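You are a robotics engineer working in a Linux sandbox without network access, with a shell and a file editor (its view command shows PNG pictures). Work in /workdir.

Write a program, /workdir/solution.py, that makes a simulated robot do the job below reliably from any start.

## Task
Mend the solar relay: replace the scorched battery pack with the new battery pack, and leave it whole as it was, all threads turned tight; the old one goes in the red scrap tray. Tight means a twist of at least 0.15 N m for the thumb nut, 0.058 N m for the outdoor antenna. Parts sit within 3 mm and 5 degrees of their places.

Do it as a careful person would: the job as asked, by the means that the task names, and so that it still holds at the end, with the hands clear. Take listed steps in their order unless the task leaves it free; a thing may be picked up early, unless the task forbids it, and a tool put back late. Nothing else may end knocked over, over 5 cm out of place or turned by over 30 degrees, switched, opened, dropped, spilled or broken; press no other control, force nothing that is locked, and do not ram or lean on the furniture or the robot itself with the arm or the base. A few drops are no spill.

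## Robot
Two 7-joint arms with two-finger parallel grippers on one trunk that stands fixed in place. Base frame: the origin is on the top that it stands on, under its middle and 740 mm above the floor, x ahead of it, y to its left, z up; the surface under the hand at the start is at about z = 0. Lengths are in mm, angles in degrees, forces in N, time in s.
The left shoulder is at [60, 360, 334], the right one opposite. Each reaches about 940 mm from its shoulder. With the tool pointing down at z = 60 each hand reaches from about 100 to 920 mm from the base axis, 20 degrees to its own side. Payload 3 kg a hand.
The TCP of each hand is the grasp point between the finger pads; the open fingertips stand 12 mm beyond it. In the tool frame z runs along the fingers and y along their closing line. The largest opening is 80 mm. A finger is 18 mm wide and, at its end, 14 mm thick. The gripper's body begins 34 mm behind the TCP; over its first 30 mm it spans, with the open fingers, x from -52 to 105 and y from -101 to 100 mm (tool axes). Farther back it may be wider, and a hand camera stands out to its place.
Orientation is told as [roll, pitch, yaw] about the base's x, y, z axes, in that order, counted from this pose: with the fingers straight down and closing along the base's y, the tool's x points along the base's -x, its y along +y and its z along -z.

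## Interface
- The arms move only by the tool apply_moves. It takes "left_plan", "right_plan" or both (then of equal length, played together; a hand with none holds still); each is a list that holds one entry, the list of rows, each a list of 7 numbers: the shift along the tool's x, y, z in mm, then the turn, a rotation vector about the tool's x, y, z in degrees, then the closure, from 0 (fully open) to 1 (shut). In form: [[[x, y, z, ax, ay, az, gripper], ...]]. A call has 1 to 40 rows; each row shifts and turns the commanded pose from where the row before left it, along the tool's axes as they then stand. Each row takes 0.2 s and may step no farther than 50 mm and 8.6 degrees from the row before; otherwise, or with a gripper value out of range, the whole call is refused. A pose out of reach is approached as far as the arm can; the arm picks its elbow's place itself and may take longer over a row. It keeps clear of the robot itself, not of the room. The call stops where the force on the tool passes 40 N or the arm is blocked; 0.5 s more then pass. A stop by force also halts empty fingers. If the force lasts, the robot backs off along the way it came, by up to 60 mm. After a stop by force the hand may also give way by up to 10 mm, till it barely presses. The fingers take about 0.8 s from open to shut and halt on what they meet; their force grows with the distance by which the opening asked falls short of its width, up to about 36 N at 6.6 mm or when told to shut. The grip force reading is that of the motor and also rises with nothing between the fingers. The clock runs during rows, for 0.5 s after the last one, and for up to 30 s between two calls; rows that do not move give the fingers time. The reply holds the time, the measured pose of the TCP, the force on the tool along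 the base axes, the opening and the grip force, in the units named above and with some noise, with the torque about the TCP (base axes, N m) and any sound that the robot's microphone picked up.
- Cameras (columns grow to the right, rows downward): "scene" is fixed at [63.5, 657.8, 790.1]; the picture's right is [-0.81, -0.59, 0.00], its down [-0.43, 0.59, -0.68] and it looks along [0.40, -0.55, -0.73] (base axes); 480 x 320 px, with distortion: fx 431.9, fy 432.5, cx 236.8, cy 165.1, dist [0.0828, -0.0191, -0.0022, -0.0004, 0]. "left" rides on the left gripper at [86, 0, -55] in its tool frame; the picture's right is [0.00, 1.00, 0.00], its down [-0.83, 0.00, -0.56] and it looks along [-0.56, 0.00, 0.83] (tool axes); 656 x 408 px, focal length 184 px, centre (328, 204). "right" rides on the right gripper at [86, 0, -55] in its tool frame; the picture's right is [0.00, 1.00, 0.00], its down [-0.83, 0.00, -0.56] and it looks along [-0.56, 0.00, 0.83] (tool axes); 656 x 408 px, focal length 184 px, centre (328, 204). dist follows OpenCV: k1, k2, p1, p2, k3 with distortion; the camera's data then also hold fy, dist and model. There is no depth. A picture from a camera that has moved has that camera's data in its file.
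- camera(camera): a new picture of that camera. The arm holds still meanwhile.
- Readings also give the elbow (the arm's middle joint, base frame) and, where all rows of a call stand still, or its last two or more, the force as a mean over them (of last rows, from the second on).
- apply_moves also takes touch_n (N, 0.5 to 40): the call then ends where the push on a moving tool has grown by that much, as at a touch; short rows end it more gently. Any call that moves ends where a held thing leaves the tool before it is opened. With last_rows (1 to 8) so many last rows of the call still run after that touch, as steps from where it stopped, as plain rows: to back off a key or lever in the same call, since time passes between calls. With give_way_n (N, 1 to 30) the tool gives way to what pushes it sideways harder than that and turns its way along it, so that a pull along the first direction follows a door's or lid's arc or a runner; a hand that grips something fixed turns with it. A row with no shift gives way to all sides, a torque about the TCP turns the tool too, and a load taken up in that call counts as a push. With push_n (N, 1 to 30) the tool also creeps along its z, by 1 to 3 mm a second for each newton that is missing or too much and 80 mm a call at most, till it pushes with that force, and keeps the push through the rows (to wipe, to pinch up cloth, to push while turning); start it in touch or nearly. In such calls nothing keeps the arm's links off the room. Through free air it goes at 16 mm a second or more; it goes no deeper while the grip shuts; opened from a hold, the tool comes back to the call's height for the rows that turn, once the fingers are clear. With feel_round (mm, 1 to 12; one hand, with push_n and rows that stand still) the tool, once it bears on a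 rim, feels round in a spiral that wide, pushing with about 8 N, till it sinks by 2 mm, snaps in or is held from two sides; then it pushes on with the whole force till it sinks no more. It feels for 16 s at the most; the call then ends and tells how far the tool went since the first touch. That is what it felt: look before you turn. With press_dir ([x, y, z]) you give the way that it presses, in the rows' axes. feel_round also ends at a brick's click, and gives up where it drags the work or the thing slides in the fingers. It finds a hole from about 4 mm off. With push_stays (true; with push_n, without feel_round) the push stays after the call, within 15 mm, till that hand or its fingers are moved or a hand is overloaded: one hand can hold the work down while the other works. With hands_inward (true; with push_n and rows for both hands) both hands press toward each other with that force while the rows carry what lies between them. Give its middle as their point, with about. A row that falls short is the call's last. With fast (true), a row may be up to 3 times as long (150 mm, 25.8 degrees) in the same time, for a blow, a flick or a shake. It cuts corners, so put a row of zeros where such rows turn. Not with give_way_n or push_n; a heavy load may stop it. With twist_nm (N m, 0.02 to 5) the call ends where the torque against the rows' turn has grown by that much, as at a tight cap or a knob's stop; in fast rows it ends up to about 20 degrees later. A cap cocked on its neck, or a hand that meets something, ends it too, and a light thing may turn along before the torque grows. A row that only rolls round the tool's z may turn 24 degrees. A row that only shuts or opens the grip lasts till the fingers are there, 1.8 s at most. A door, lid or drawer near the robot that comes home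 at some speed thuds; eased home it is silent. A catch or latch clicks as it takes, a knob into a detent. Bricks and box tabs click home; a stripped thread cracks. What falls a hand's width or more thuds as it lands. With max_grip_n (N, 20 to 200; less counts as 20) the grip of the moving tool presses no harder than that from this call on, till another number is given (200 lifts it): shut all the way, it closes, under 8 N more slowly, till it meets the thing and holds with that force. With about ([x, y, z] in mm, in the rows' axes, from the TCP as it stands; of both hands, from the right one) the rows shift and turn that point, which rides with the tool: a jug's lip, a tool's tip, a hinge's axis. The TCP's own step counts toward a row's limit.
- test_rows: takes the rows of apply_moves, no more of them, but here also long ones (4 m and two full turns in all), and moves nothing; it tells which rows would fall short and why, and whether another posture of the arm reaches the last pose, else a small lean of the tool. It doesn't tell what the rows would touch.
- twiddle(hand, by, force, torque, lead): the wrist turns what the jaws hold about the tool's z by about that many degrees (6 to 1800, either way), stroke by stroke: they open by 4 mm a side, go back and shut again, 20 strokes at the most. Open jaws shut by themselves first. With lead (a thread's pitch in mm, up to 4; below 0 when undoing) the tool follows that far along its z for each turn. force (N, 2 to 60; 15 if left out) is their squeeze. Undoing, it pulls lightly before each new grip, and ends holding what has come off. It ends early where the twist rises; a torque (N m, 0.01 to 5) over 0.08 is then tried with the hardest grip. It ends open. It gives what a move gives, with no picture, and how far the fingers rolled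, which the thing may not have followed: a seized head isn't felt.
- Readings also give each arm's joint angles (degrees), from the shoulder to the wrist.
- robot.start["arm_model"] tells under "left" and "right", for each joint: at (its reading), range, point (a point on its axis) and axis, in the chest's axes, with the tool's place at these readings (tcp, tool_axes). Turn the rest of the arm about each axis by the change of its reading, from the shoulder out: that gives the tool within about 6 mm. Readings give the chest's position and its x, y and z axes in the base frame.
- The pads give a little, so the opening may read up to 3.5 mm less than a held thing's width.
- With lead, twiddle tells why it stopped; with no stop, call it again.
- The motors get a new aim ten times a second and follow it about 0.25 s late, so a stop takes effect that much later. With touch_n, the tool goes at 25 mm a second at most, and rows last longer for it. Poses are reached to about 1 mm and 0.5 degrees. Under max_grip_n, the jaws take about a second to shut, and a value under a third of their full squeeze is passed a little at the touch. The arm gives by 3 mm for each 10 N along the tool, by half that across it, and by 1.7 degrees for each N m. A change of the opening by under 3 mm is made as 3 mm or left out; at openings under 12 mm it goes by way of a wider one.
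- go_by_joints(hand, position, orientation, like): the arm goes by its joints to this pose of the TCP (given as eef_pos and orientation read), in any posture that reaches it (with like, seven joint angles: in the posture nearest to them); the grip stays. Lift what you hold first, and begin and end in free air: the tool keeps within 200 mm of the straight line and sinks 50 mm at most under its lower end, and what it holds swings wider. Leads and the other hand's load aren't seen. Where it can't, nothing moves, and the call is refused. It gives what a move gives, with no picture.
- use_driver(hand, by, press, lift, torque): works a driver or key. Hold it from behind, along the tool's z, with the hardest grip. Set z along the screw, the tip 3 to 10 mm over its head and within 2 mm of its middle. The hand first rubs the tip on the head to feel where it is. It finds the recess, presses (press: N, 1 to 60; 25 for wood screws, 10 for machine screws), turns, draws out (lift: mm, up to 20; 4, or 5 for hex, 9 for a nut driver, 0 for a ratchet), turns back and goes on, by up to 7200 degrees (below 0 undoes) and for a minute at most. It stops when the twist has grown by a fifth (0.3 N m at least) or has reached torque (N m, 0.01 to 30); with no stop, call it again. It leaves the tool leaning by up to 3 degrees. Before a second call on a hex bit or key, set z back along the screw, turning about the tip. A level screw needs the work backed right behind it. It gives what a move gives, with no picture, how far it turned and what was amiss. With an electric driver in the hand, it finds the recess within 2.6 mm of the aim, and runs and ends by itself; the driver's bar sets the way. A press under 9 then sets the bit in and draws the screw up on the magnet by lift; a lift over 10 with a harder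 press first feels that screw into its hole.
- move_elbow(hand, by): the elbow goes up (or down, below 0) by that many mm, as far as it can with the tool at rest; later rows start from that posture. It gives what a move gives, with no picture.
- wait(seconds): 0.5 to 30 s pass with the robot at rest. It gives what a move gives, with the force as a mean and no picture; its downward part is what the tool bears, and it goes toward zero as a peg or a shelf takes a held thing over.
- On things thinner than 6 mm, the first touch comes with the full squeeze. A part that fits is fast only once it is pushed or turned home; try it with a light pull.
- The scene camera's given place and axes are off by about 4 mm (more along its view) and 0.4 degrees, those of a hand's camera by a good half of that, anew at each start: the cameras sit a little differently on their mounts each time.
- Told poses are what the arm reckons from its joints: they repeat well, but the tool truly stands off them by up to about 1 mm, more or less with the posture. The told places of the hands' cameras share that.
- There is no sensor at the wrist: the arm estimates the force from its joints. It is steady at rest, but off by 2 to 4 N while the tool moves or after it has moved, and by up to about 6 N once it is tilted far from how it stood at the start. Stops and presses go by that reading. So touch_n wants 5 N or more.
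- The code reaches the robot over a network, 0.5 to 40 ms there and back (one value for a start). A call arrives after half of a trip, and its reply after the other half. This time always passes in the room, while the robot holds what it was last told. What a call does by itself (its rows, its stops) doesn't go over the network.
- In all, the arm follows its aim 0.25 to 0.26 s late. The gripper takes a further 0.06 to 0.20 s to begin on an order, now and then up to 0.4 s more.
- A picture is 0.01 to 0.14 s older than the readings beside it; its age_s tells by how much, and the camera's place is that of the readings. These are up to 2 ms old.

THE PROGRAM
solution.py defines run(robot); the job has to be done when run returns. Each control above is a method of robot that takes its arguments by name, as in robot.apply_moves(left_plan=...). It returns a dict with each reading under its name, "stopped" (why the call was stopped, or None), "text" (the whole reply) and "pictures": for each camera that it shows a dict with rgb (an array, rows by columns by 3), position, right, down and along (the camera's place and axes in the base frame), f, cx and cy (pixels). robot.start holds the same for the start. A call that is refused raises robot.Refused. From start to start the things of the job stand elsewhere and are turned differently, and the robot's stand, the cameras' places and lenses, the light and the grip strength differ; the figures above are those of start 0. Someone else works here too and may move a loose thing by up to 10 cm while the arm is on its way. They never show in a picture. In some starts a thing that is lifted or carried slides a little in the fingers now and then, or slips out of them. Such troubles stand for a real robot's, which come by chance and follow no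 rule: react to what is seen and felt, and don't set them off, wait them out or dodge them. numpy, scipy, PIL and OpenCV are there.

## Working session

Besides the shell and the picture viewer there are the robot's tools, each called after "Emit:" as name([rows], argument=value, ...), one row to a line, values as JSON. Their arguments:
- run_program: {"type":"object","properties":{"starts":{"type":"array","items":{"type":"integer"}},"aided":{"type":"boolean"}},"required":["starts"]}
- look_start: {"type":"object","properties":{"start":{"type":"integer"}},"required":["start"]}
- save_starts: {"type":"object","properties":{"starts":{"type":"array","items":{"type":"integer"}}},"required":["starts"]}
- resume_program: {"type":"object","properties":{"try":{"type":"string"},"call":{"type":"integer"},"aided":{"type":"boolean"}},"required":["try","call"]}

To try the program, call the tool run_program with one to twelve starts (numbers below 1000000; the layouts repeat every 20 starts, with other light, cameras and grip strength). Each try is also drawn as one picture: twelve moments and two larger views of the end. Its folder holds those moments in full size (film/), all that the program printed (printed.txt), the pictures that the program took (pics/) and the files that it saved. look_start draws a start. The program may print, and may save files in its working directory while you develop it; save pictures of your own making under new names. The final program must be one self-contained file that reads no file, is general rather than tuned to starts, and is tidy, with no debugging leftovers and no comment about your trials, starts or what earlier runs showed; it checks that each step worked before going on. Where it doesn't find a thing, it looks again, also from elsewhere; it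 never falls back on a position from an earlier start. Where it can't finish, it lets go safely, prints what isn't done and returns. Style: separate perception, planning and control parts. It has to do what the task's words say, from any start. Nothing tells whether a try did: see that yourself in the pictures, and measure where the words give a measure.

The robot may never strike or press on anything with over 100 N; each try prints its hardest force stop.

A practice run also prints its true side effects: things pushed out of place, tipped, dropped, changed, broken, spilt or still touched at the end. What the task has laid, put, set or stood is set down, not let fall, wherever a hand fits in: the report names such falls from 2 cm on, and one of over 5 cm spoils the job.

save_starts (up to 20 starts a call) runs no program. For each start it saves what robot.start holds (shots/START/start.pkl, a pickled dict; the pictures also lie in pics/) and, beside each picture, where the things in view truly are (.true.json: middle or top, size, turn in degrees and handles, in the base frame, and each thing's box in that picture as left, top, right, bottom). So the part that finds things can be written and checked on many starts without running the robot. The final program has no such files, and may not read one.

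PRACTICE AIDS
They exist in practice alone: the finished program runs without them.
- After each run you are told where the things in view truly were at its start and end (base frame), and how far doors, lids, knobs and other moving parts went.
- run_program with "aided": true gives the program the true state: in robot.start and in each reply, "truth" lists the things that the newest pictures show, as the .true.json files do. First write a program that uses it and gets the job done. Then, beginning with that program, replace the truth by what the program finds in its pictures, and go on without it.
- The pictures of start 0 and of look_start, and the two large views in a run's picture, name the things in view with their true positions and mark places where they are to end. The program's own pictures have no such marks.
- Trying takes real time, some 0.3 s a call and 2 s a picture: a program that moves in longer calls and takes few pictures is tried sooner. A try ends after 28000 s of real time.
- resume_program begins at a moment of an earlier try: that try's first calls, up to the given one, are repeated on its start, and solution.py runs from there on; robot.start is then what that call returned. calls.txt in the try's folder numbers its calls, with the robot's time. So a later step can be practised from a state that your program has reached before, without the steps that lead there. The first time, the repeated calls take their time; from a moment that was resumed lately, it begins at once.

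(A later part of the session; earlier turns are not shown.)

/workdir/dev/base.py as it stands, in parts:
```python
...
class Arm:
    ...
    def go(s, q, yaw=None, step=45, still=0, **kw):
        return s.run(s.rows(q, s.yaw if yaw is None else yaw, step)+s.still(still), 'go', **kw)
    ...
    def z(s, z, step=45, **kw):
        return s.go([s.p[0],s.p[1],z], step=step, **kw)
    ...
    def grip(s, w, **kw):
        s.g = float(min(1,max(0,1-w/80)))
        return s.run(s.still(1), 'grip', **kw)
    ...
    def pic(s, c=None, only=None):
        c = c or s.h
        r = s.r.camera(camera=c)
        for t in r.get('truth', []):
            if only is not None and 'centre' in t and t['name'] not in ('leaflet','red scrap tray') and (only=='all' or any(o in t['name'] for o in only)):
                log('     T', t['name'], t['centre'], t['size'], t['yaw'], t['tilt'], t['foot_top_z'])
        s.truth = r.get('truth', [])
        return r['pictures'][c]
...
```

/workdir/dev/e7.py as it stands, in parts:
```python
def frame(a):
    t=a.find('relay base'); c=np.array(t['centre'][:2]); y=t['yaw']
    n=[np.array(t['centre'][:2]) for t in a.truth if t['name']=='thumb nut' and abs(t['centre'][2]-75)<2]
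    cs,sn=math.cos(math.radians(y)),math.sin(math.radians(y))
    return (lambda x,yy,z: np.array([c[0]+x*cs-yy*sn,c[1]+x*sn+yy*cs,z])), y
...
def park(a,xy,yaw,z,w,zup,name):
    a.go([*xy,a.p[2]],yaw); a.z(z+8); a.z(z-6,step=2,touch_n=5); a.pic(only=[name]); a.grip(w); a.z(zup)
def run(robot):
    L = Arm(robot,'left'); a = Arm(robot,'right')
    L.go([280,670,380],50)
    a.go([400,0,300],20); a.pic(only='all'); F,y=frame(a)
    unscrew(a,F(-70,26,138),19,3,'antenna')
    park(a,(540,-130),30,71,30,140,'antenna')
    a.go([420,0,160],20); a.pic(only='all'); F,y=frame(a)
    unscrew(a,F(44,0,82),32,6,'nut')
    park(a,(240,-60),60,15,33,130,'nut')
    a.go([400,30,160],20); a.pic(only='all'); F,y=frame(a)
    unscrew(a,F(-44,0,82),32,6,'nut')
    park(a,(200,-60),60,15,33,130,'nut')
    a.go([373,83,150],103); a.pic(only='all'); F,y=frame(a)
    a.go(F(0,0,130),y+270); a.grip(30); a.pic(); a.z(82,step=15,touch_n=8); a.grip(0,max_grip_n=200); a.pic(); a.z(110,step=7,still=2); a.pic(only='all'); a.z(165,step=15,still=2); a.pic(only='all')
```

```bash
cd /workdir; cut -c1-170 runs/010*/log.txt | grep -v -e ^grip -e ^go -e ^roll -e "T new" -e "T solar"; grep -e stopped -e reach runs/010*/log.txt | cut -c1-250; tail -12 runs/010*/log.txt; ls runs/010*/pics/*.png | xargs -n1 basename | tr '\n' ' '; tail -2 runs/010*/calls.txt
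```

```text
     T relay base [373.0, 83.0, 38.0] [184.0, 100.0, 76.0] -167.0 0 [0.0, 76.0]
     T thumb nut [416.0, 93.0, 75.0] [25.0, 25.0, 16.0] -167.0 0 [67.0, 83.0]
     T thumb nut [330.0, 73.0, 75.0] [25.0, 25.0, 16.0] -167.0 0 [67.0, 83.0]
     T outdoor antenna [447.0, 74.0, 115.0] [15.0, 15.0, 96.0] -167.0 0 [67.0, 163.0]
     T outdoor antenna [447.0, 74.0, 115.0] [15.0, 15.0, 96.0] -167.0 0 [67.0, 163.0]
stroke 17.1 [446.7, 73.2, 139.2] [-0.2, 0.1, -52.0] F [-2.1, 2.0, 1.6] Tz 0.04 w 19.7 0.1 J7 104.6
stroke 23.9 [446.5, 74.2, 141.0] [0.0, 0.0, -52.0] F [-0.8, 0.9, 1.9] Tz 0.02 w 19.7 0.2 J7 105.1
stroke 30.6 [447.1, 73.7, 142.3] [0.0, -0.1, -52.1] F [-1.5, -0.3, -0.8] Tz -0.03 w 19.4 0.1 J7 105.1
     T outdoor antenna [447.0, 73.0, 117.0] [15.0, 15.0, 96.0] -18.0 0 [69.0, 165.0]
free after 1102
     T outdoor antenna [447.0, 74.0, 121.0] [15.0, 15.0, 96.0] -145.0 1 [73.0, 169.0]
     T outdoor antenna [446.0, 74.0, 151.0] [15.0, 15.0, 96.0] -145.0 1 [103.0, 199.0]
     T outdoor antenna [540.0, -130.0, 48.0] [15.0, 15.0, 96.0] 66.0 1 [0.0, 96.0]
     T relay base [373.0, 83.0, 38.0] [184.0, 100.0, 76.0] -166.0 0 [0.0, 76.0]
     T thumb nut [416.0, 93.0, 75.0] [25.0, 25.0, 16.0] -166.0 0 [67.0, 83.0]
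     T thumb nut [330.0, 72.0, 75.0] [25.0, 25.0, 16.0] -166.0 0 [67.0, 83.0]
     T outdoor antenna [539.0, -130.0, 48.0] [15.0, 15.0, 96.0] 65.0 0 [0.0, 96.0]
     T thumb nut [416.0, 93.0, 75.0] [25.0, 25.0, 16.0] -166.0 0 [67.0, 83.0]
     T thumb nut [330.0, 72.0, 75.0] [25.0, 25.0, 16.0] -166.0 0 [67.0, 83.0]
stroke 69.8 [330.9, 73.1, 83.5] [0.2, 0.2, -42.7] F [-2.4, -1.5, 1.7] Tz 0.05 w 32.5 0.0 J7 112.4
stroke 76.7 [331.2, 73.7, 84.9] [0.0, 0.2, -42.6] F [-2.0, -0.7, 3.8] Tz -0.04 w 31.9 0.1 J7 112.0
stroke 83.4 [330.8, 73.5, 86.5] [0.3, 0.1, -42.8] F [0.1, -0.4, 2.0] Tz -0.04 w 32.2 0.0 J7 111.7
stroke 90.1 [330.6, 73.0, 88.1] [0.4, 0.0, -42.5] F [-0.3, -0.9, 0.3] Tz -0.04 w 31.9 0.1 J7 111.8
stroke 96.9 [331.1, 73.6, 89.2] [0.1, 0.2, -42.5] F [-1.5, 0.3, 1.8] Tz -0.07 w 32.5 0.1 J7 111.1
stroke 103.6 [331.0, 73.6, 90.7] [0.3, 0.3, -42.7] F [-0.3, -0.1, 2.2] Tz -0.12 w 31.9 0.1 J7 110.8
     T thumb nut [416.0, 95.0, 75.0] [25.0, 25.0, 16.0] -166.0 0 [67.0, 83.0]
     T thumb nut [330.0, 73.0, 80.0] [25.0, 25.0, 16.0] 113.0 0 [72.0, 88.0]
free after 2204
     T thumb nut [415.0, 96.0, 75.0] [25.0, 25.0, 16.0] -165.0 0 [67.0, 83.0]
     T thumb nut [331.0, 73.0, 84.0] [25.0, 25.0, 16.0] -141.0 0 [76.0, 92.0]
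     T thumb nut [415.0, 96.0, 75.0] [25.0, 25.0, 16.0] -165.0 0 [67.0, 83.0]
     T thumb nut [331.0, 73.0, 114.0] [25.0, 25.0, 16.0] -141.0 0 [106.0, 122.0]
     T thumb nut [415.0, 96.0, 75.0] [25.0, 25.0, 16.0] -165.0 0 [67.0, 83.0]
     T thumb nut [240.0, -58.0, 8.0] [25.0, 25.0, 16.0] 148.0 0 [0.0, 16.0]
     T relay base [373.0, 85.0, 38.0] [184.0, 100.0, 76.0] -166.0 0 [0.0, 76.0]
     T thumb nut [415.0, 96.0, 75.0] [25.0, 25.0, 16.0] -165.0 0 [67.0, 83.0]
     T thumb nut [240.0, -58.0, 8.0] [25.0, 25.0, 16.0] 148.0 0 [0.0, 16.0]
     T outdoor antenna [539.0, -130.0, 48.0] [15.0, 15.0, 96.0] 65.0 0 [0.0, 96.0]
     T thumb nut [415.0, 96.0, 75.0] [25.0, 25.0, 16.0] -165.0 0 [67.0, 83.0]
     T thumb nut [240.0, -58.0, 8.0] [25.0, 25.0, 16.0] 148.0 0 [0.0, 16.0]
stroke 162.4 [415.5, 95.8, 83.3] [0.2, 0.2, -48.4] F [-0.6, 0.7, 0.7] Tz 0.03 w 31.6 0.1 J7 111.9
stroke 169.1 [415.2, 95.2, 84.3] [0.1, 0.2, -48.7] F [-2.4, 2.8, -1.1] Tz 0.01 w 31.9 0.2 J7 112.1
stroke 175.8 [415.8, 94.7, 86.5] [0.2, 0.2, -48.5] F [-2.4, -2.5, 1.8] Tz -0.02 w 32.5 0.0 J7 111.0
stroke 182.6 [415.4, 95.9, 87.6] [0.2, 0.2, -48.5] F [-1.0, -1.1, 0.9] Tz 0.11 w 31.9 0.1 J7 111.0
stroke 189.3 [416.0, 95.5, 88.6] [0.0, 0.2, -48.7] F [-3.6, -0.4, 1.0] Tz 0.06 w 31.9 0.0 J7 111.3
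stroke 196.0 [416.0, 95.4, 89.5] [0.4, -0.1, -48.2] F [-3.1, 0.3, 0.8] Tz 0.01 w 32.2 0.0 J7 111.5
     T thumb nut [416.0, 95.0, 80.0] [25.0, 25.0, 16.0] 116.0 0 [72.0, 88.0]
     T thumb nut [240.0, -58.0, 8.0] [25.0, 25.0, 16.0] 148.0 0 [0.0, 16.0]
free after 2204
     T thumb nut [415.0, 96.0, 83.0] [25.0, 25.0, 16.0] -138.0 0 [75.0, 91.0]
     T thumb nut [240.0, -58.0, 8.0] [25.0, 25.0, 16.0] 148.0 0 [0.0, 16.0]
     T thumb nut [415.0, 96.0, 113.0] [25.0, 25.0, 16.0] -139.0 0 [105.0, 121.0]
     T thumb nut [240.0, -58.0, 8.0] [25.0, 25.0, 16.0] 148.0 0 [0.0, 16.0]
     T thumb nut [199.0, -59.0, 8.0] [25.0, 25.0, 16.0] 170.0 0 [0.0, 16.0]
     T thumb nut [240.0, -58.0, 8.0] [25.0, 25.0, 16.0] 148.0 0 [0.0, 16.0]
     T relay base [374.0, 85.0, 38.0] [184.0, 100.0, 76.0] -165.0 0 [0.0, 76.0]
     T thumb nut [199.0, -59.0, 8.0] [25.0, 25.0, 16.0] 170.0 0 [0.0, 16.0]
     T thumb nut [240.0, -58.0, 8.0] [25.0, 25.0, 16.0] 148.0 0 [0.0, 16.0]
     T outdoor antenna [539.0, -130.0, 48.0] [15.0, 15.0, 96.0] 65.0 0 [0.0, 96.0]
     T relay base [374.0, 85.0, 38.0] [184.0, 100.0, 76.0] -165.0 0 [0.0, 76.0]
     T thumb nut [199.0, -59.0, 8.0] [25.0, 25.0, 16.0] 170.0 0 [0.0, 16.0]
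     T thumb nut [240.0, -58.0, 8.0] [25.0, 25.0, 16.0] 148.0 0 [0.0, 16.0]
     T outdoor antenna [539.0, -130.0, 48.0] [15.0, 15.0, 96.0] 65.0 0 [0.0, 96.0]
     T relay base [374.0, 85.0, 38.0] [184.0, 100.0, 76.0] -165.0 0 [0.0, 76.0]
     T thumb nut [199.0, -59.0, 8.0] [25.0, 25.0, 16.0] 170.0 0 [0.0, 16.0]
     T thumb nut [240.0, -58.0, 8.0] [25.0, 25.0, 16.0] 148.0 0 [0.0, 16.0]
     T outdoor antenna [539.0, -130.0, 48.0] [15.0, 15.0, 96.0] 65.0 0 [0.0, 96.0]
go 54.1 [539.9, -130.5, 72.6] [-0.1, 0.2, 30.2] F [-1.4, -0.8, 3.0] Tz -0.08 w 9.6 29.2 J7 11.5 stopped in row 6 (right hand): the force on the tool changed by as much as was asked; the commanded pose now lies on the row's line, as far along as t
go 145.8 [240.4, -58.2, 19.5] [0.1, -0.1, 59.8] F [-1.4, -0.5, 1.5] Tz 0.02 w 24.4 27.5 J7 48.7 stopped in row 6 (right hand): the force on the tool changed by as much as was asked; the commanded pose now lies on the row's line, as far along as t
go 237.8 [199.3, -59.3, 19.9] [-0.2, -0.1, 59.6] F [-2.7, -0.1, 1.6] Tz -0.04 w 24.1 27.4 J7 -50.2 stopped in row 6 (right hand): the force on the tool changed by as much as was asked; the commanded pose now lies on the row's line, as far along as t
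     T solar cover [373.0, 85.0, 75.0] [180.0, 96.0, 75.0] -165.0 0 [38.0, 113.0]
     T new battery pack [346.0, 286.0, 10.0] [68.0, 38.0, 20.0] -117.0 0 [0.0, 20.0]
     T thumb nut [199.0, -59.0, 8.0] [25.0, 25.0, 16.0] 170.0 0 [0.0, 16.0]
     T thumb nut [240.0, -58.0, 8.0] [25.0, 25.0, 16.0] 148.0 0 [0.0, 16.0]
     T outdoor antenna [539.0, -130.0, 48.0] [15.0, 15.0, 96.0] 65.0 0 [0.0, 96.0]
go 251.5 [374.2, 84.7, 164.5] [0.2, -0.2, 105.1] F [-1.73, 0.7, -1.94] Tz 0.02 w 13.9 36.2 J7 -70.8
     T relay base [374.0, 85.0, 38.0] [184.0, 100.0, 76.0] -165.0 0 [0.0, 76.0]
     T solar cover [374.0, 85.0, 131.0] [180.0, 96.0, 75.0] -165.0 0 [93.0, 169.0]
     T new battery pack [346.0, 286.0, 10.0] [68.0, 38.0, 20.0] -117.0 0 [0.0, 20.0]
     T thumb nut [199.0, -59.0, 8.0] [25.0, 25.0, 16.0] 170.0 0 [0.0, 16.0]
     T thumb nut [240.0, -58.0, 8.0] [25.0, 25.0, 16.0] 148.0 0 [0.0, 16.0]
     T outdoor antenna [539.0, -130.0, 48.0] [15.0, 15.0, 96.0] 65.0 0 [0.0, 96.0]
000_left.png 000_right.png 000_scene.png 003_right.png 007_right.png 015_right.png 030_right.png 032_right.png 037_right.png 042_right.png 045_right.png 060_right.png 093_right.png 095_right.png 100_right.png 104_right.png 107_right.png 119_right.png 149_right.png 151_right.png 156_right.png 160_right.png 163_right.png 167_right.png 169_right.png 171_right.png 141 251.5 s apply_moves
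142 251.5 s camera
```

```bash
cd /workdir; python3 - <<'EOF'
s=open('dev/e7.py').read()
open('dev/common.py','w').write(s[:s.index('def run(')])
EOF
cat > dev/e8.py <<'EOF'
def run(robot):
    a = Arm(robot,'right',g=1)
    a.z(175)
    park(a,(195,170),180,73,40,150,'cover')
    a.go([373,83,170],105); a.pic(only='all'); F,y=frame(a)
    a.go(F(0,0,120),y+270); a.pic()
    a.go(F(0,0,120),y+180); a.pic()
    a.go(F(0,40,110),y+270); a.pic()
    a.go(F(0,-50,110),y+270); a.pic()
    a.go(F(0,0,110),y+180); a.grip(45); a.z(69,step=15,touch_n=8); a.pic(); a.grip(0); a.pic(); a.z(110,step=7,still=2); a.pic(only='all')
    a.z(130)
    park(a,(320,-80),15,18,45,130,'board')
    a.pic()
    a.go(F(0,0,120),y+180); a.pic(only='all'); 
    a.go(F(0,0,110),y+270); a.pic()
    a.go(F(44,0,90),y+270); a.pic()
EOF
cat dev/base.py dev/common.py dev/e8.py > solution.py
```

```text
(no output)
```

Emit:
resume_program(try="010_start0", call=142, aided=true)

```text
start 0: the program ran to its end; ended at 301 s after 40 calls; force stops 0; side effects: none; picture: runs/011_start0/film.png
truly, at the start (base frame, mm): relay base middle [373.0, 83.0, 38.0], turned -167.0 degrees; solar cover middle [373.0, 83.0, 47.0], turned -167.0 degrees; new battery pack middle [346.0, 286.0, 10.0], turned -117.0 degrees; thumb nut middle [416.0, 93.0, 75.0], turned -167.0 degrees; thumb nut middle [330.0, 73.0, 75.0], turned -167.0 degrees; outdoor antenna middle [447.0, 74.0, 115.0], turned -167.0 degrees; red scrap tray top [397.0, -251.0, 4.0], turned -86.0 degrees; leaflet middle [614.0, 207.0, 133.0], turned -82.0 degrees; red scrap tray middle [397.0, -251.0, 12.0], turned -86.0 degrees
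truly, at the end (base frame, mm): relay base middle [374.0, 85.0, 38.0], turned -165.0 degrees; battery clamp middle [374.0, 85.0, 38.0], turned -165.0 degrees; short sleeve middle [416.0, 96.0, 41.0], turned -165.0 degrees; short sleeve middle [331.0, 73.0, 41.0], turned -165.0 degrees; radio board middle [319.0, -81.0, 6.0], turned -169.0 degrees; solar cover middle [195.0, 170.0, 37.0], turned -90.0 degrees; new battery pack middle [346.0, 286.0, 10.0], turned -117.0 degrees; thumb nut middle [199.0, -59.0, 8.0], turned 170.0 degrees; thumb nut middle [240.0, -58.0, 8.0], turned 148.0 degrees; outdoor antenna middle [539.0, -130.0, 48.0], turned 65.0 degrees; scorched battery pack middle [374.0, 85.0, 20.0], turned -165.0 degrees; leaflet middle [614.0, 207.0, 133.0], turned -82.0 degrees
```

```bash
cd /workdir; cut -c1-170 runs/011*/log.txt | grep -v -e "T new" -e "T outd" -e "T thumb"; ls runs/011*/pics/*.png | xargs -n1 basename | tr '\n' ' '; tail -2 runs/011*/calls.txt; python3 dev/mont.py 011 -s 1.5 -x 128,50,528,350 -c 3
```

```text
go 252.3 [373.6, 84.5, 175.0] [0.0, 0.3, 105.1] F [-1.6, 0.8, -1.8] Tz -0.06 w 13.9 35.9 J7 -69.3
go 254.8 [194.3, 170.6, 174.4] [0.1, 0.3, 179.6] F [-2.0, 1.3, -0.4] Tz -0.05 w 13.9 36.2 J7 -115.6
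go 255.9 [195.3, 170.8, 80.6] [0.0, 0.3, -179.9] F [-1.8, -0.9, -0.3] Tz 0.02 w 13.9 36.2 J7 -125.8
go 257.8 [195.1, 170.4, 71.7] [0.1, 0.3, -179.9] F [-1.3, -1.5, 0.4] Tz 0.0 w 13.9 36.1 J7 -128.4 stopped in row 7 (right hand): the force on the tool changed by as much 
     T solar cover [195.0, 170.0, 38.0] [180.0, 96.0, 75.0] -90.0 0 [0.0, 76.0]
grip 258.9 [195.1, 170.5, 71.8] [0.1, 0.3, -179.9] F [-1.19, -1.5, 1.7] Tz 0.0 w 39.7 0.0 J7 -128.4
go 260.0 [195.7, 170.6, 149.7] [0.1, -0.1, -180.0] F [-0.9, 1.3, 1.3] Tz 0.02 w 39.7 0.0 J7 -122.1
go 262.5 [373.4, 82.3, 169.2] [0.4, -0.2, 104.9] F [-3.5, 1.0, 2.3] Tz 0.03 w 39.7 0.0 J7 -75.1
     T relay base [374.0, 85.0, 38.0] [184.0, 100.0, 76.0] -165.0 0 [0.0, 76.0]
     T radio board [374.0, 85.0, 54.0] [112.0, 44.0, 13.0] -165.0 0 [48.0, 61.0]
     T solar cover [195.0, 170.0, 37.0] [180.0, 96.0, 75.0] -90.0 0 [0.0, 75.0]
     T scorched battery pack [374.0, 85.0, 20.0] [68.0, 38.0, 20.0] -165.0 0 [10.0, 30.0]
go 263.4 [373.8, 84.2, 118.8] [0.3, -0.1, 105.1] F [-1.3, 0.7, 1.5] Tz -0.04 w 39.7 0.0 J7 -79.5
go 266.4 [374.6, 84.5, 119.5] [0.3, 0.2, 15.0] F [-3.1, -1.2, 1.1] Tz -0.04 w 39.7 0.0 J7 2.6
go 269.3 [384.6, 45.4, 109.3] [0.1, 0.2, 105.2] F [-1.6, 0.6, 1.8] Tz -0.07 w 39.7 0.0 J7 -84.0
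go 270.2 [360.7, 133.2, 109.1] [0.1, 0.4, 104.9] F [-1.1, -1.4, 0.4] Tz -0.07 w 39.7 0.0 J7 -75.1
go 273.2 [374.2, 84.6, 109.3] [0.1, 0.0, 14.9] F [-0.7, 0.1, 2.3] Tz -0.04 w 39.7 0.1 J7 2.1
grip 274.1 [374.1, 84.6, 109.3] [0.1, 0.0, 15.0] F [-0.53, 0.18, 2.34] Tz -0.06 w 44.7 0.0 J7 2.1
go 276.2 [373.4, 84.4, 68.8] [0.1, 0.0, 15.0] F [-2.4, -0.9, 3.4] Tz -0.08 w 44.7 0.1 J7 -0.3
grip 277.4 [374.3, 85.2, 68.8] [0.1, 0.0, 15.0] F [-2.41, -0.92, 3.02] Tz -0.1 w 22.9 35.4 J7 -0.2
go 279.5 [374.0, 84.4, 109.4] [0.1, 0.0, 15.0] F [-0.91, -1.74, -0.02] Tz -0.04 w 22.9 36.3 J7 2.1
     T relay base [374.0, 85.0, 38.0] [184.0, 100.0, 76.0] -165.0 0 [0.0, 76.0]
     T battery clamp [374.0, 85.0, 38.0] [108.0, 20.0, 15.0] -165.0 0 [30.0, 45.0]
     T short sleeve [331.0, 73.0, 41.0] [16.0, 16.0, 14.0] -165.0 0 [34.0, 48.0]
     T radio board [375.0, 84.0, 95.0] [112.0, 44.0, 13.0] -165.0 0 [89.0, 101.0]
     T solar cover [195.0, 170.0, 37.0] [180.0, 96.0, 75.0] -90.0 0 [0.0, 75.0]
     T scorched battery pack [374.0, 85.0, 20.0] [68.0, 38.0, 20.0] -165.0 0 [10.0, 30.0]
go 280.3 [374.0, 84.8, 129.6] [0.1, 0.0, 15.0] F [-2.0, 0.3, -1.3] Tz -0.03 w 22.9 36.3 J7 3.3
go 281.6 [319.4, -80.3, 128.7] [0.1, 0.1, 14.9] F [-2.5, 1.1, 0.4] Tz -0.03 w 7.5 0.1 J7 -7.4
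go 281.9 [319.7, -80.2, 129.0] [0.0, 0.1, 14.9] F [-2.8, 1.1, 0.5] Tz -0.06 w 0.0 24.7 J7 -7.4 heard: thud stopped in row 1 (right hand): the held thing left the tool; th
go 290.4 [319.8, -80.0, 49.1] [0.0, 0.0, 15.0] F [-4.3, 0.2, 1.3] Tz -0.02 w 0.0 25.1 J7 -18.4
go 293.7 [320.1, -80.4, 25.4] [0.0, 0.0, 15.0] F [-1.5, 0.2, 2.4] Tz 0.01 w 0.0 24.5 J7 -22.5 stopped in row 14 (right hand): the force on the tool changed by as much as 
     T radio board [319.0, -81.0, 6.0] [112.0, 44.0, 13.0] -169.0 0 [0.0, 13.0]
grip 294.8 [320.2, -80.4, 25.4] [0.0, 0.0, 15.0] F [-1.59, 0.44, 2.08] Tz 0.01 w 44.9 0.0 J7 -22.5
go 295.9 [319.2, -79.5, 130.3] [0.2, 0.0, 15.0] F [-1.9, 1.3, 1.3] Tz -0.02 w 44.9 0.0 J7 -6.2
go 297.3 [373.3, 84.9, 119.9] [-0.2, 0.2, 15.0] F [-2.1, -1.9, -0.2] Tz -0.07 w 44.9 0.1 J7 4.6
     T relay base [374.0, 85.0, 38.0] [184.0, 100.0, 76.0] -165.0 0 [0.0, 76.0]
     T battery clamp [374.0, 85.0, 38.0] [108.0, 20.0, 15.0] -165.0 0 [30.0, 45.0]
     T short sleeve [416.0, 96.0, 41.0] [16.0, 16.0, 14.0] -165.0 0 [34.0, 48.0]
     T short sleeve [331.0, 73.0, 41.0] [16.0, 16.0, 14.0] -165.0 0 [34.0, 48.0]
     T radio board [319.0, -81.0, 6.0] [112.0, 44.0, 13.0] -169.0 0 [0.0, 13.0]
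     T solar cover [195.0, 170.0, 37.0] [180.0, 96.0, 75.0] -90.0 0 [0.0, 75.0]
     T scorched battery pack [374.0, 85.0, 20.0] [68.0, 38.0, 20.0] -165.0 0 [10.0, 30.0]
go 300.2 [374.3, 85.0, 110.6] [0.2, -0.1, 105.3] F [0.4, 0.3, 1.6] Tz 0.01 w 44.9 0.1 J7 -78.7
go 301.1 [331.2, 73.7, 90.1] [0.1, -0.2, 105.1] F [-0.7, 0.2, 2.0] Tz 0.02 w 44.9 0.1 J7 -77.7
172_right.png 177_right.png 182_right.png 184_right.png 186_right.png 188_right.png 190_right.png 195_right.png 197_right.png 199_right.png 206_right.png 209_right.png 211_right.png 213_right.png 215_right.png 181 301.1 s apply_moves
182 301.1 s camera
```

View /workdir/pics/m.png

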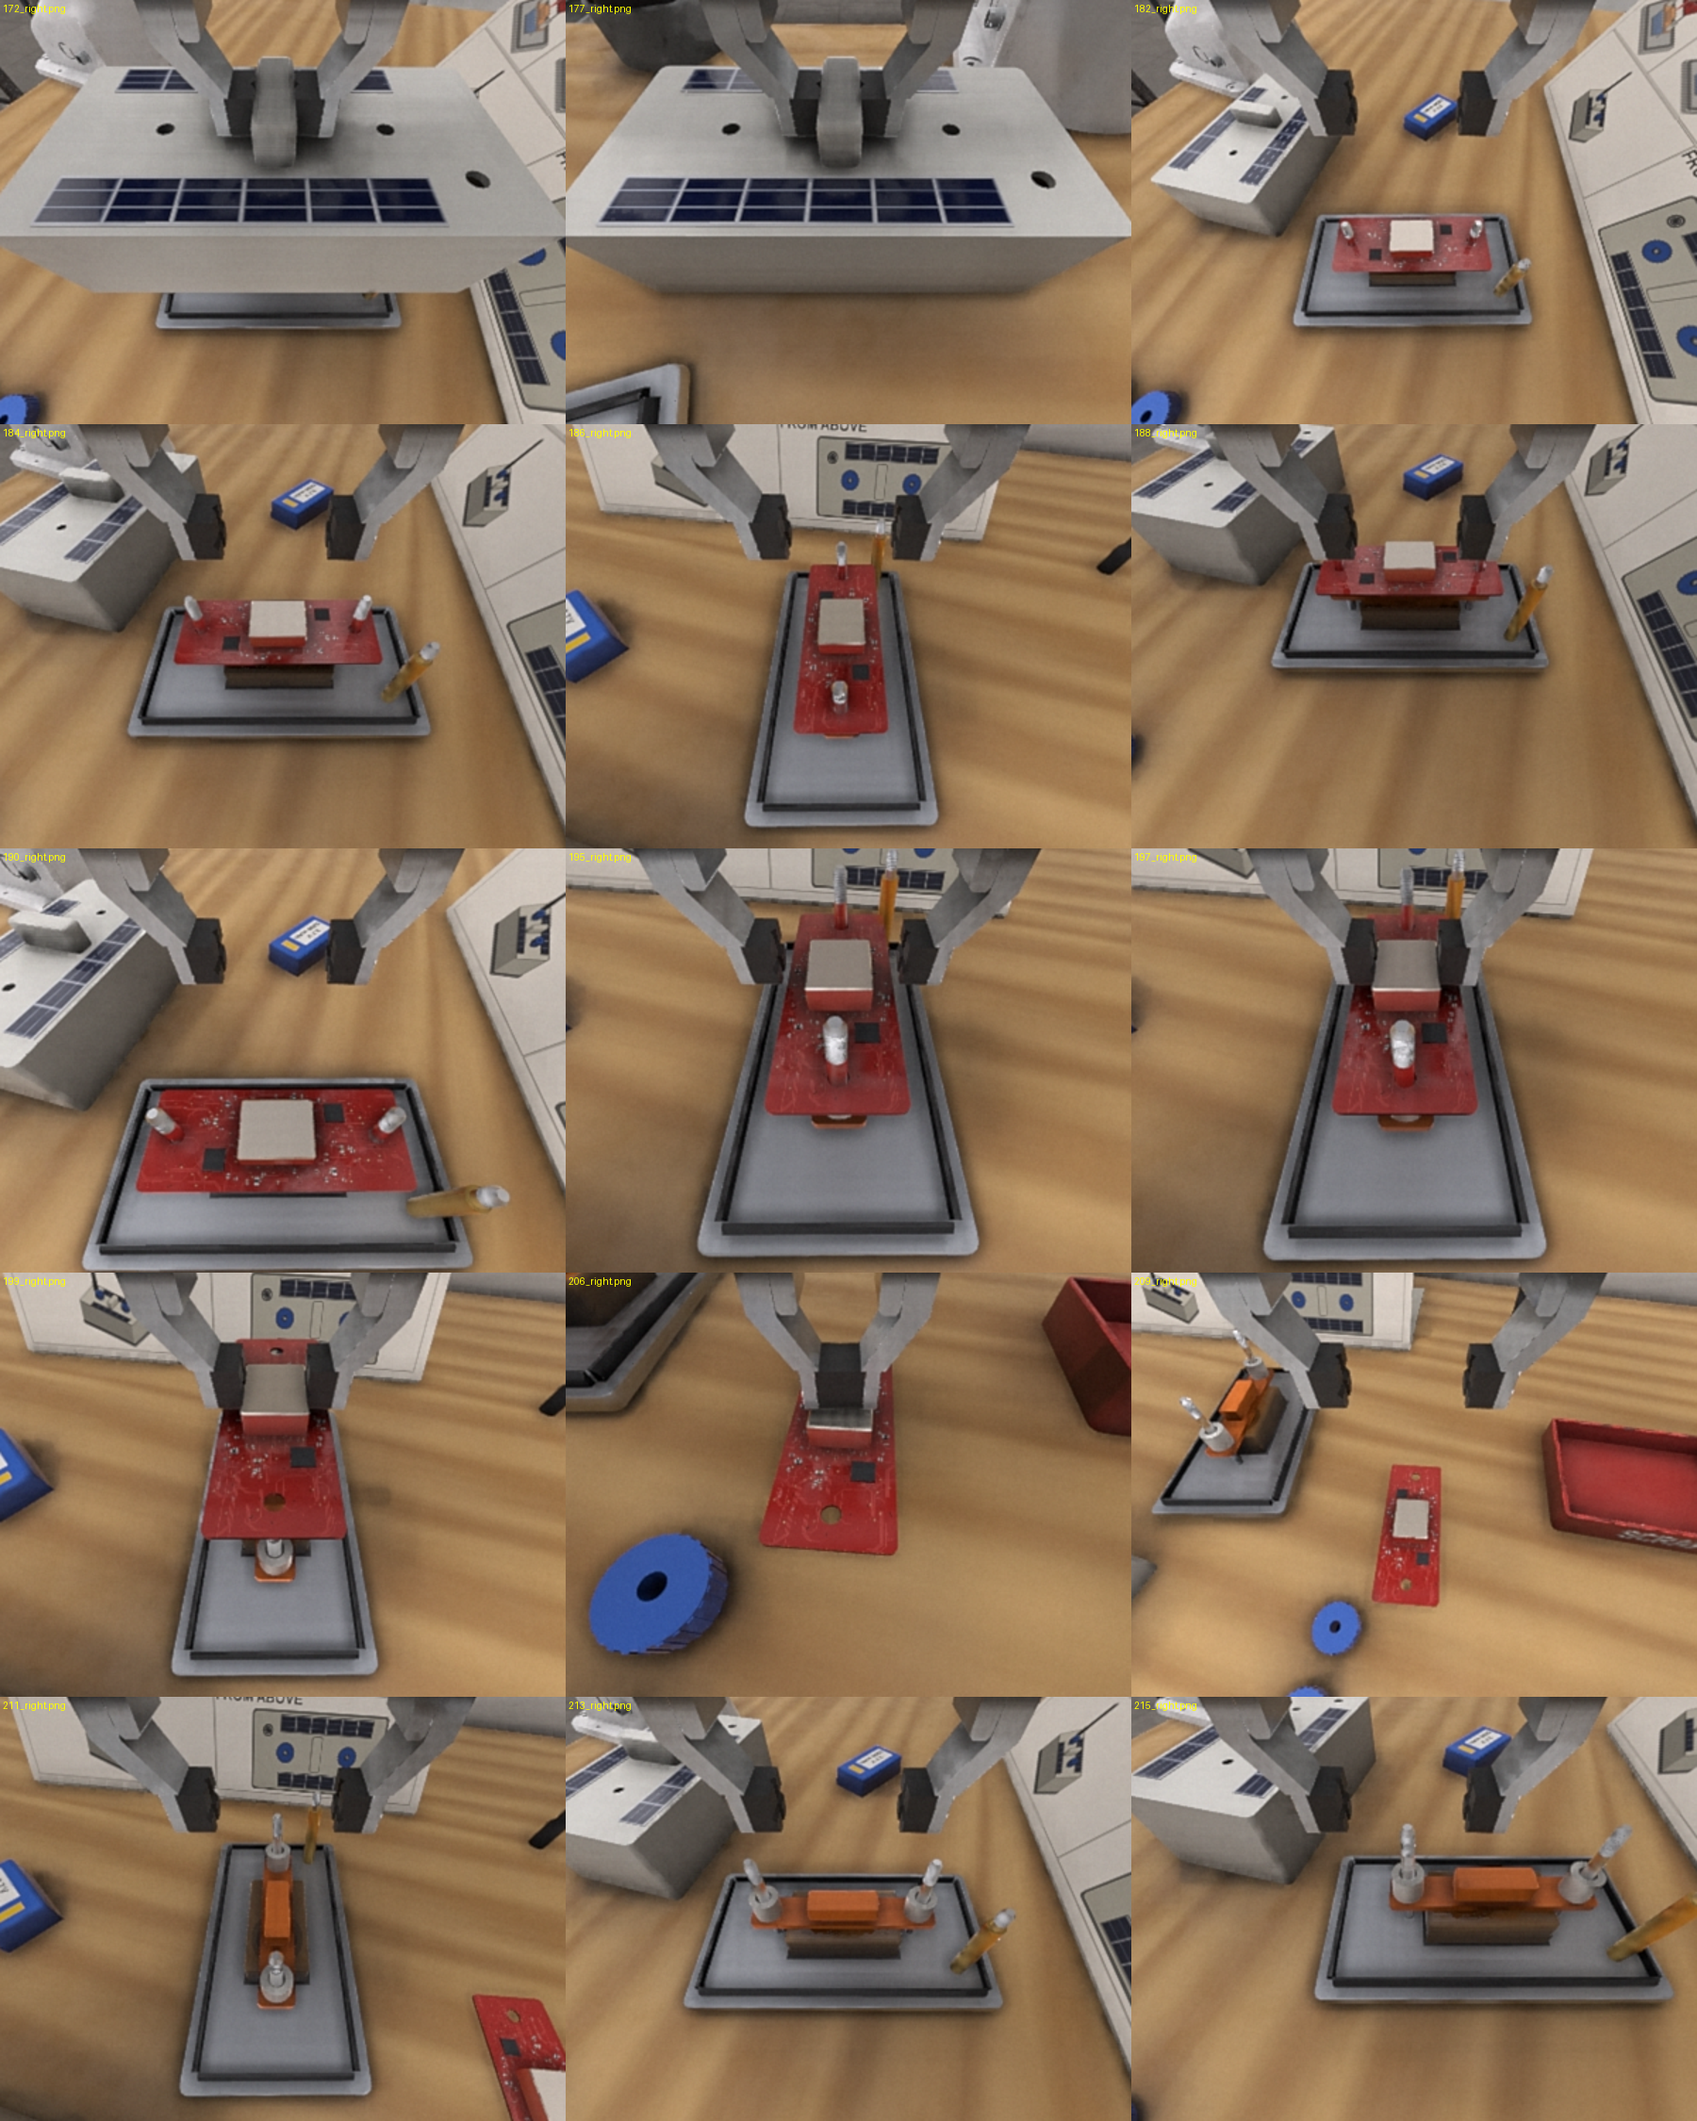

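```bash
cd /workdir; cat > dev/e9.py <<'EOF'
def run(robot):
    a = Arm(robot,'right')
    a.pic(only=[]); F,y=frame(a)
    a.go(F(44,0,100),y+180); a.grip(28); a.pic(); a.z(48,step=15,touch_n=8); a.grip(0,max_grip_n=200); a.pic(); a.z(105,step=10); a.pic(only=['sleeve'])
    park(a,(400,-70),15,14,28,110,'sleeve')
    a.go(F(-44,0,110),y+180); a.pic(); a.z(48,step=15,touch_n=8); a.grip(0); a.z(105,step=10); a.pic(only=['sleeve'])
    park(a,(440,-60),15,14,28,110,'sleeve')
    a.go(F(0,0,110),y+180); a.pic(only=['base']); a.z(47.5,step=15,touch_n=8); a.grip(0); a.pic(); a.z(105,step=10); a.pic(only=['clamp'])
    park(a,(320,-150),15,17.5,28,110,'clamp')
    a.go(F(0,0,110),y+180); a.grip(54); a.pic(only=['base','pack'])
    a.z(45,step=15,touch_n=8); a.z(24,step=2,touch_n=5); a.pic(); a.z(a.p[2]+1)
EOF
cat dev/base.py dev/common.py dev/e9.py > solution.py
```

```text
(no output)
```

Emit:
resume_program(try="011_start0", call=182, aided=true)

```text
start 0: the program ran to its end; ended at 344 s after 47 calls; force stops 0; side effects: none; picture: runs/012_start0/film.png
truly, at the start (base frame, mm): relay base middle [373.0, 83.0, 38.0], turned -167.0 degrees; solar cover middle [373.0, 83.0, 47.0], turned -167.0 degrees; new battery pack middle [346.0, 286.0, 10.0], turned -117.0 degrees; thumb nut middle [416.0, 93.0, 75.0], turned -167.0 degrees; thumb nut middle [330.0, 73.0, 75.0], turned -167.0 degrees; outdoor antenna middle [447.0, 74.0, 115.0], turned -167.0 degrees; red scrap tray top [397.0, -251.0, 4.0], turned -86.0 degrees; leaflet middle [614.0, 207.0, 133.0], turned -82.0 degrees; red scrap tray middle [397.0, -251.0, 12.0], turned -86.0 degrees
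truly, at the end (base frame, mm): relay base middle [374.0, 85.0, 38.0], turned -165.0 degrees; short sleeve middle [440.0, -60.0, 7.0], turned -165.0 degrees; short sleeve middle [400.0, -70.0, 7.0], turned -165.0 degrees; radio board middle [320.0, -80.0, 6.0], turned -165.0 degrees; solar cover middle [195.0, 170.0, 37.0], turned -90.0 degrees; new battery pack middle [346.0, 286.0, 10.0], turned -117.0 degrees; thumb nut middle [199.0, -59.0, 8.0], turned 170.0 degrees; thumb nut middle [240.0, -58.0, 8.0], turned 148.0 degrees; outdoor antenna middle [539.0, -130.0, 48.0], turned 65.0 degrees; scorched battery pack middle [374.0, 85.0, 20.0], turned -165.0 degrees; leaflet middle [614.0, 207.0, 133.0], turned -82.0 degrees
```

```bash
cd /workdir; cut -c1-150 runs/012*/log.txt | grep -v -e "T new" -e "T outd" -e "T thumb"; tail -2 runs/012*/calls.txt; python3 dev/mont.py 012 -s 1.4 -x 168,70,488,310 -c 4
```

```text
go 295.4 [330.9, 73.4, 99.8] [0.0, 0.1, 14.9] F [-2.5, 1.4, 1.9] Tz -0.1 w 44.7 0.0 J7 5.0
grip 296.6 [330.7, 73.5, 99.7] [0.0, 0.1, 14.9] F [-2.1, 0.98, 2.22] Tz -0.11 w 27.8 0.0 J7 5.0
go 299.2 [331.2, 73.9, 47.4] [0.0, 0.1, 14.9] F [0.8, 0.0, 2.1] Tz 0.03 w 27.8 0.1 J7 0.9
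grip 300.1 [331.3, 73.9, 47.4] [0.0, 0.1, 14.9] F [0.86, -0.08, 2.16] Tz 0.04 w 15.1 36.2 J7 0.9
go 301.9 [331.3, 73.3, 105.1] [0.0, 0.1, 14.9] F [-1.7, -0.4, 1.5] Tz -0.06 w 15.1 36.1 J7 5.7
     T short sleeve [331.0, 73.0, 99.0] [16.0, 16.0, 14.0] -165.0 0 [92.0, 106.0]
go 303.2 [399.5, -70.4, 104.9] [0.0, 0.1, 14.9] F [-1.9, 0.3, 1.4] Tz 0.01 w 15.1 35.8 J7 -13.5
go 304.1 [400.1, -70.1, 21.2] [-0.1, 0.1, 14.8] F [-1.5, 1.5, 3.4] Tz 0.03 w 15.1 35.8 J7 -23.1
go 306.0 [399.9, -69.9, 13.4] [-0.1, 0.1, 14.9] F [-1.2, 1.8, 2.2] Tz 0.09 w 15.1 36.6 J7 -24.0 stopped in row 7 (right hand): the force on the tool c
     T short sleeve [400.0, -70.0, 7.0] [16.0, 16.0, 14.0] -165.0 0 [0.0, 14.0]
grip 307.0 [399.9, -69.9, 13.4] [-0.1, 0.1, 14.9] F [-1.15, 1.58, 1.65] Tz 0.08 w 28.1 0.0 J7 -24.0
go 308.1 [399.5, -70.4, 109.7] [0.0, 0.0, 14.8] F [-1.5, 0.6, 0.1] Tz -0.06 w 28.1 0.1 J7 -12.7
go 309.4 [415.8, 96.0, 109.9] [-0.1, 0.1, 15.3] F [-1.7, -0.3, 1.8] Tz -0.14 w 28.1 0.1 J7 2.6
go 312.4 [415.7, 96.5, 48.0] [0.2, 0.0, 15.3] F [-0.9, -1.0, 2.8] Tz -0.03 w 28.1 0.1 J7 -0.8
grip 313.4 [415.7, 96.5, 48.0] [0.2, 0.0, 15.3] F [-0.84, -0.86, 2.79] Tz -0.03 w 15.1 35.9 J7 -0.8
go 315.1 [415.3, 96.4, 105.3] [0.2, 0.0, 15.3] F [-2.2, 2.3, 1.8] Tz -0.04 w 15.1 36.2 J7 2.4
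     T short sleeve [416.0, 96.0, 98.0] [16.0, 16.0, 14.0] -165.0 0 [91.0, 105.0]
     T short sleeve [400.0, -70.0, 7.0] [16.0, 16.0, 14.0] -165.0 0 [0.0, 14.0]
go 316.6 [439.4, -60.4, 104.9] [0.1, 0.0, 15.3] F [-1.5, 1.1, 1.1] Tz -0.07 w 15.1 36.1 J7 -15.2
go 317.5 [439.8, -60.2, 22.1] [0.2, -0.1, 15.2] F [-1.2, 0.1, 0.6] Tz -0.05 w 15.1 36.2 J7 -23.1
go 319.2 [439.8, -59.8, 14.0] [0.1, -0.1, 15.3] F [-1.5, 0.6, 3.3] Tz 0.0 w 15.1 35.7 J7 -23.7 stopped in row 6 (right hand): the force on the tool ch
     T short sleeve [440.0, -60.0, 7.0] [16.0, 16.0, 14.0] -165.0 0 [0.0, 14.0]
     T short sleeve [400.0, -70.0, 7.0] [16.0, 16.0, 14.0] -165.0 0 [0.0, 14.0]
grip 320.2 [439.8, -59.8, 14.0] [0.1, -0.1, 15.3] F [-1.32, 0.5, 2.94] Tz 0.01 w 28.1 0.2 J7 -23.7
go 321.3 [439.5, -60.4, 109.4] [0.1, 0.1, 15.2] F [-0.6, -0.6, 0.4] Tz -0.01 w 28.1 0.0 J7 -14.9
go 322.6 [374.5, 86.1, 110.2] [-0.2, 0.2, 15.0] F [-2.3, -0.1, 1.2] Tz -0.06 w 28.1 0.0 J7 4.2
     T relay base [374.0, 85.0, 38.0] [184.0, 100.0, 76.0] -165.0 0 [0.0, 76.0]
go 325.6 [374.6, 85.0, 47.5] [0.0, 0.2, 15.0] F [-1.8, -0.3, 1.2] Tz -0.1 w 28.1 0.0 J7 -0.1
grip 326.6 [374.6, 85.0, 47.4] [0.0, 0.2, 15.0] F [-1.84, -0.3, 1.23] Tz -0.11 w 13.0 36.0 J7 -0.1
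go 328.3 [374.5, 84.8, 105.0] [0.0, 0.2, 15.0] F [-1.0, 0.1, -0.2] Tz -0.1 w 13.0 35.9 J7 3.8
     T battery clamp [374.0, 84.0, 95.0] [108.0, 20.0, 15.0] -165.0 0 [88.0, 103.0]
go 330.2 [320.3, -150.1, 104.8] [-0.1, 0.3, 15.0] F [-0.9, 1.8, 2.3] Tz -0.09 w 13.0 35.6 J7 -14.8
go 331.2 [320.0, -149.4, 25.5] [0.0, 0.2, 14.9] F [-1.7, -0.9, 3.3] Tz -0.04 w 13.0 35.1 J7 -33.8
go 333.0 [320.1, -149.3, 17.2] [-0.1, 0.2, 15.0] F [-2.0, 1.0, 3.5] Tz -0.04 w 13.0 35.9 J7 -35.8 stopped in row 6 (right hand): the force on the tool
     T battery clamp [319.0, -150.0, 8.0] [108.0, 20.0, 15.0] -165.0 0 [0.0, 15.0]
grip 333.9 [320.1, -149.3, 17.2] [-0.1, 0.2, 15.0] F [-1.95, 1.09, 3.6] Tz -0.05 w 28.1 0.0 J7 -35.8
go 335.1 [319.6, -150.2, 108.9] [0.2, -0.2, 15.0] F [-0.6, 0.9, -1.5] Tz -0.08 w 28.1 0.1 J7 -15.5
go 336.8 [374.8, 84.3, 110.7] [-0.1, 0.2, 14.9] F [-2.1, -2.5, 0.8] Tz -0.08 w 28.1 0.0 J7 4.6
grip 337.7 [374.6, 84.2, 110.2] [-0.1, 0.2, 14.9] F [-2.62, -2.42, 0.82] Tz -0.01 w 54.2 0.1 J7 4.5
     T relay base [374.0, 85.0, 38.0] [184.0, 100.0, 76.0] -165.0 0 [0.0, 76.0]
     T scorched battery pack [374.0, 85.0, 20.0] [68.0, 38.0, 20.0] -165.0 0 [10.0, 30.0]
go 340.8 [374.7, 84.7, 45.2] [-0.1, 0.1, 14.9] F [-2.0, 0.8, 1.6] Tz -0.04 w 54.2 0.0 J7 0.3
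go 343.4 [374.6, 84.8, 31.7] [0.0, -0.1, 14.9] F [-0.9, -0.9, 2.3] Tz 0.06 w 54.2 0.1 J7 -0.6 stopped in row 10 (right hand): the force on the tool ch
go 344.1 [374.5, 84.7, 32.8] [0.0, 0.0, 14.9] F [-1.7, -1.7, 0.9] Tz 0.01 w 54.2 0.1 J7 -0.6
228 343.4 s camera
229 344.1 s apply_moves
```

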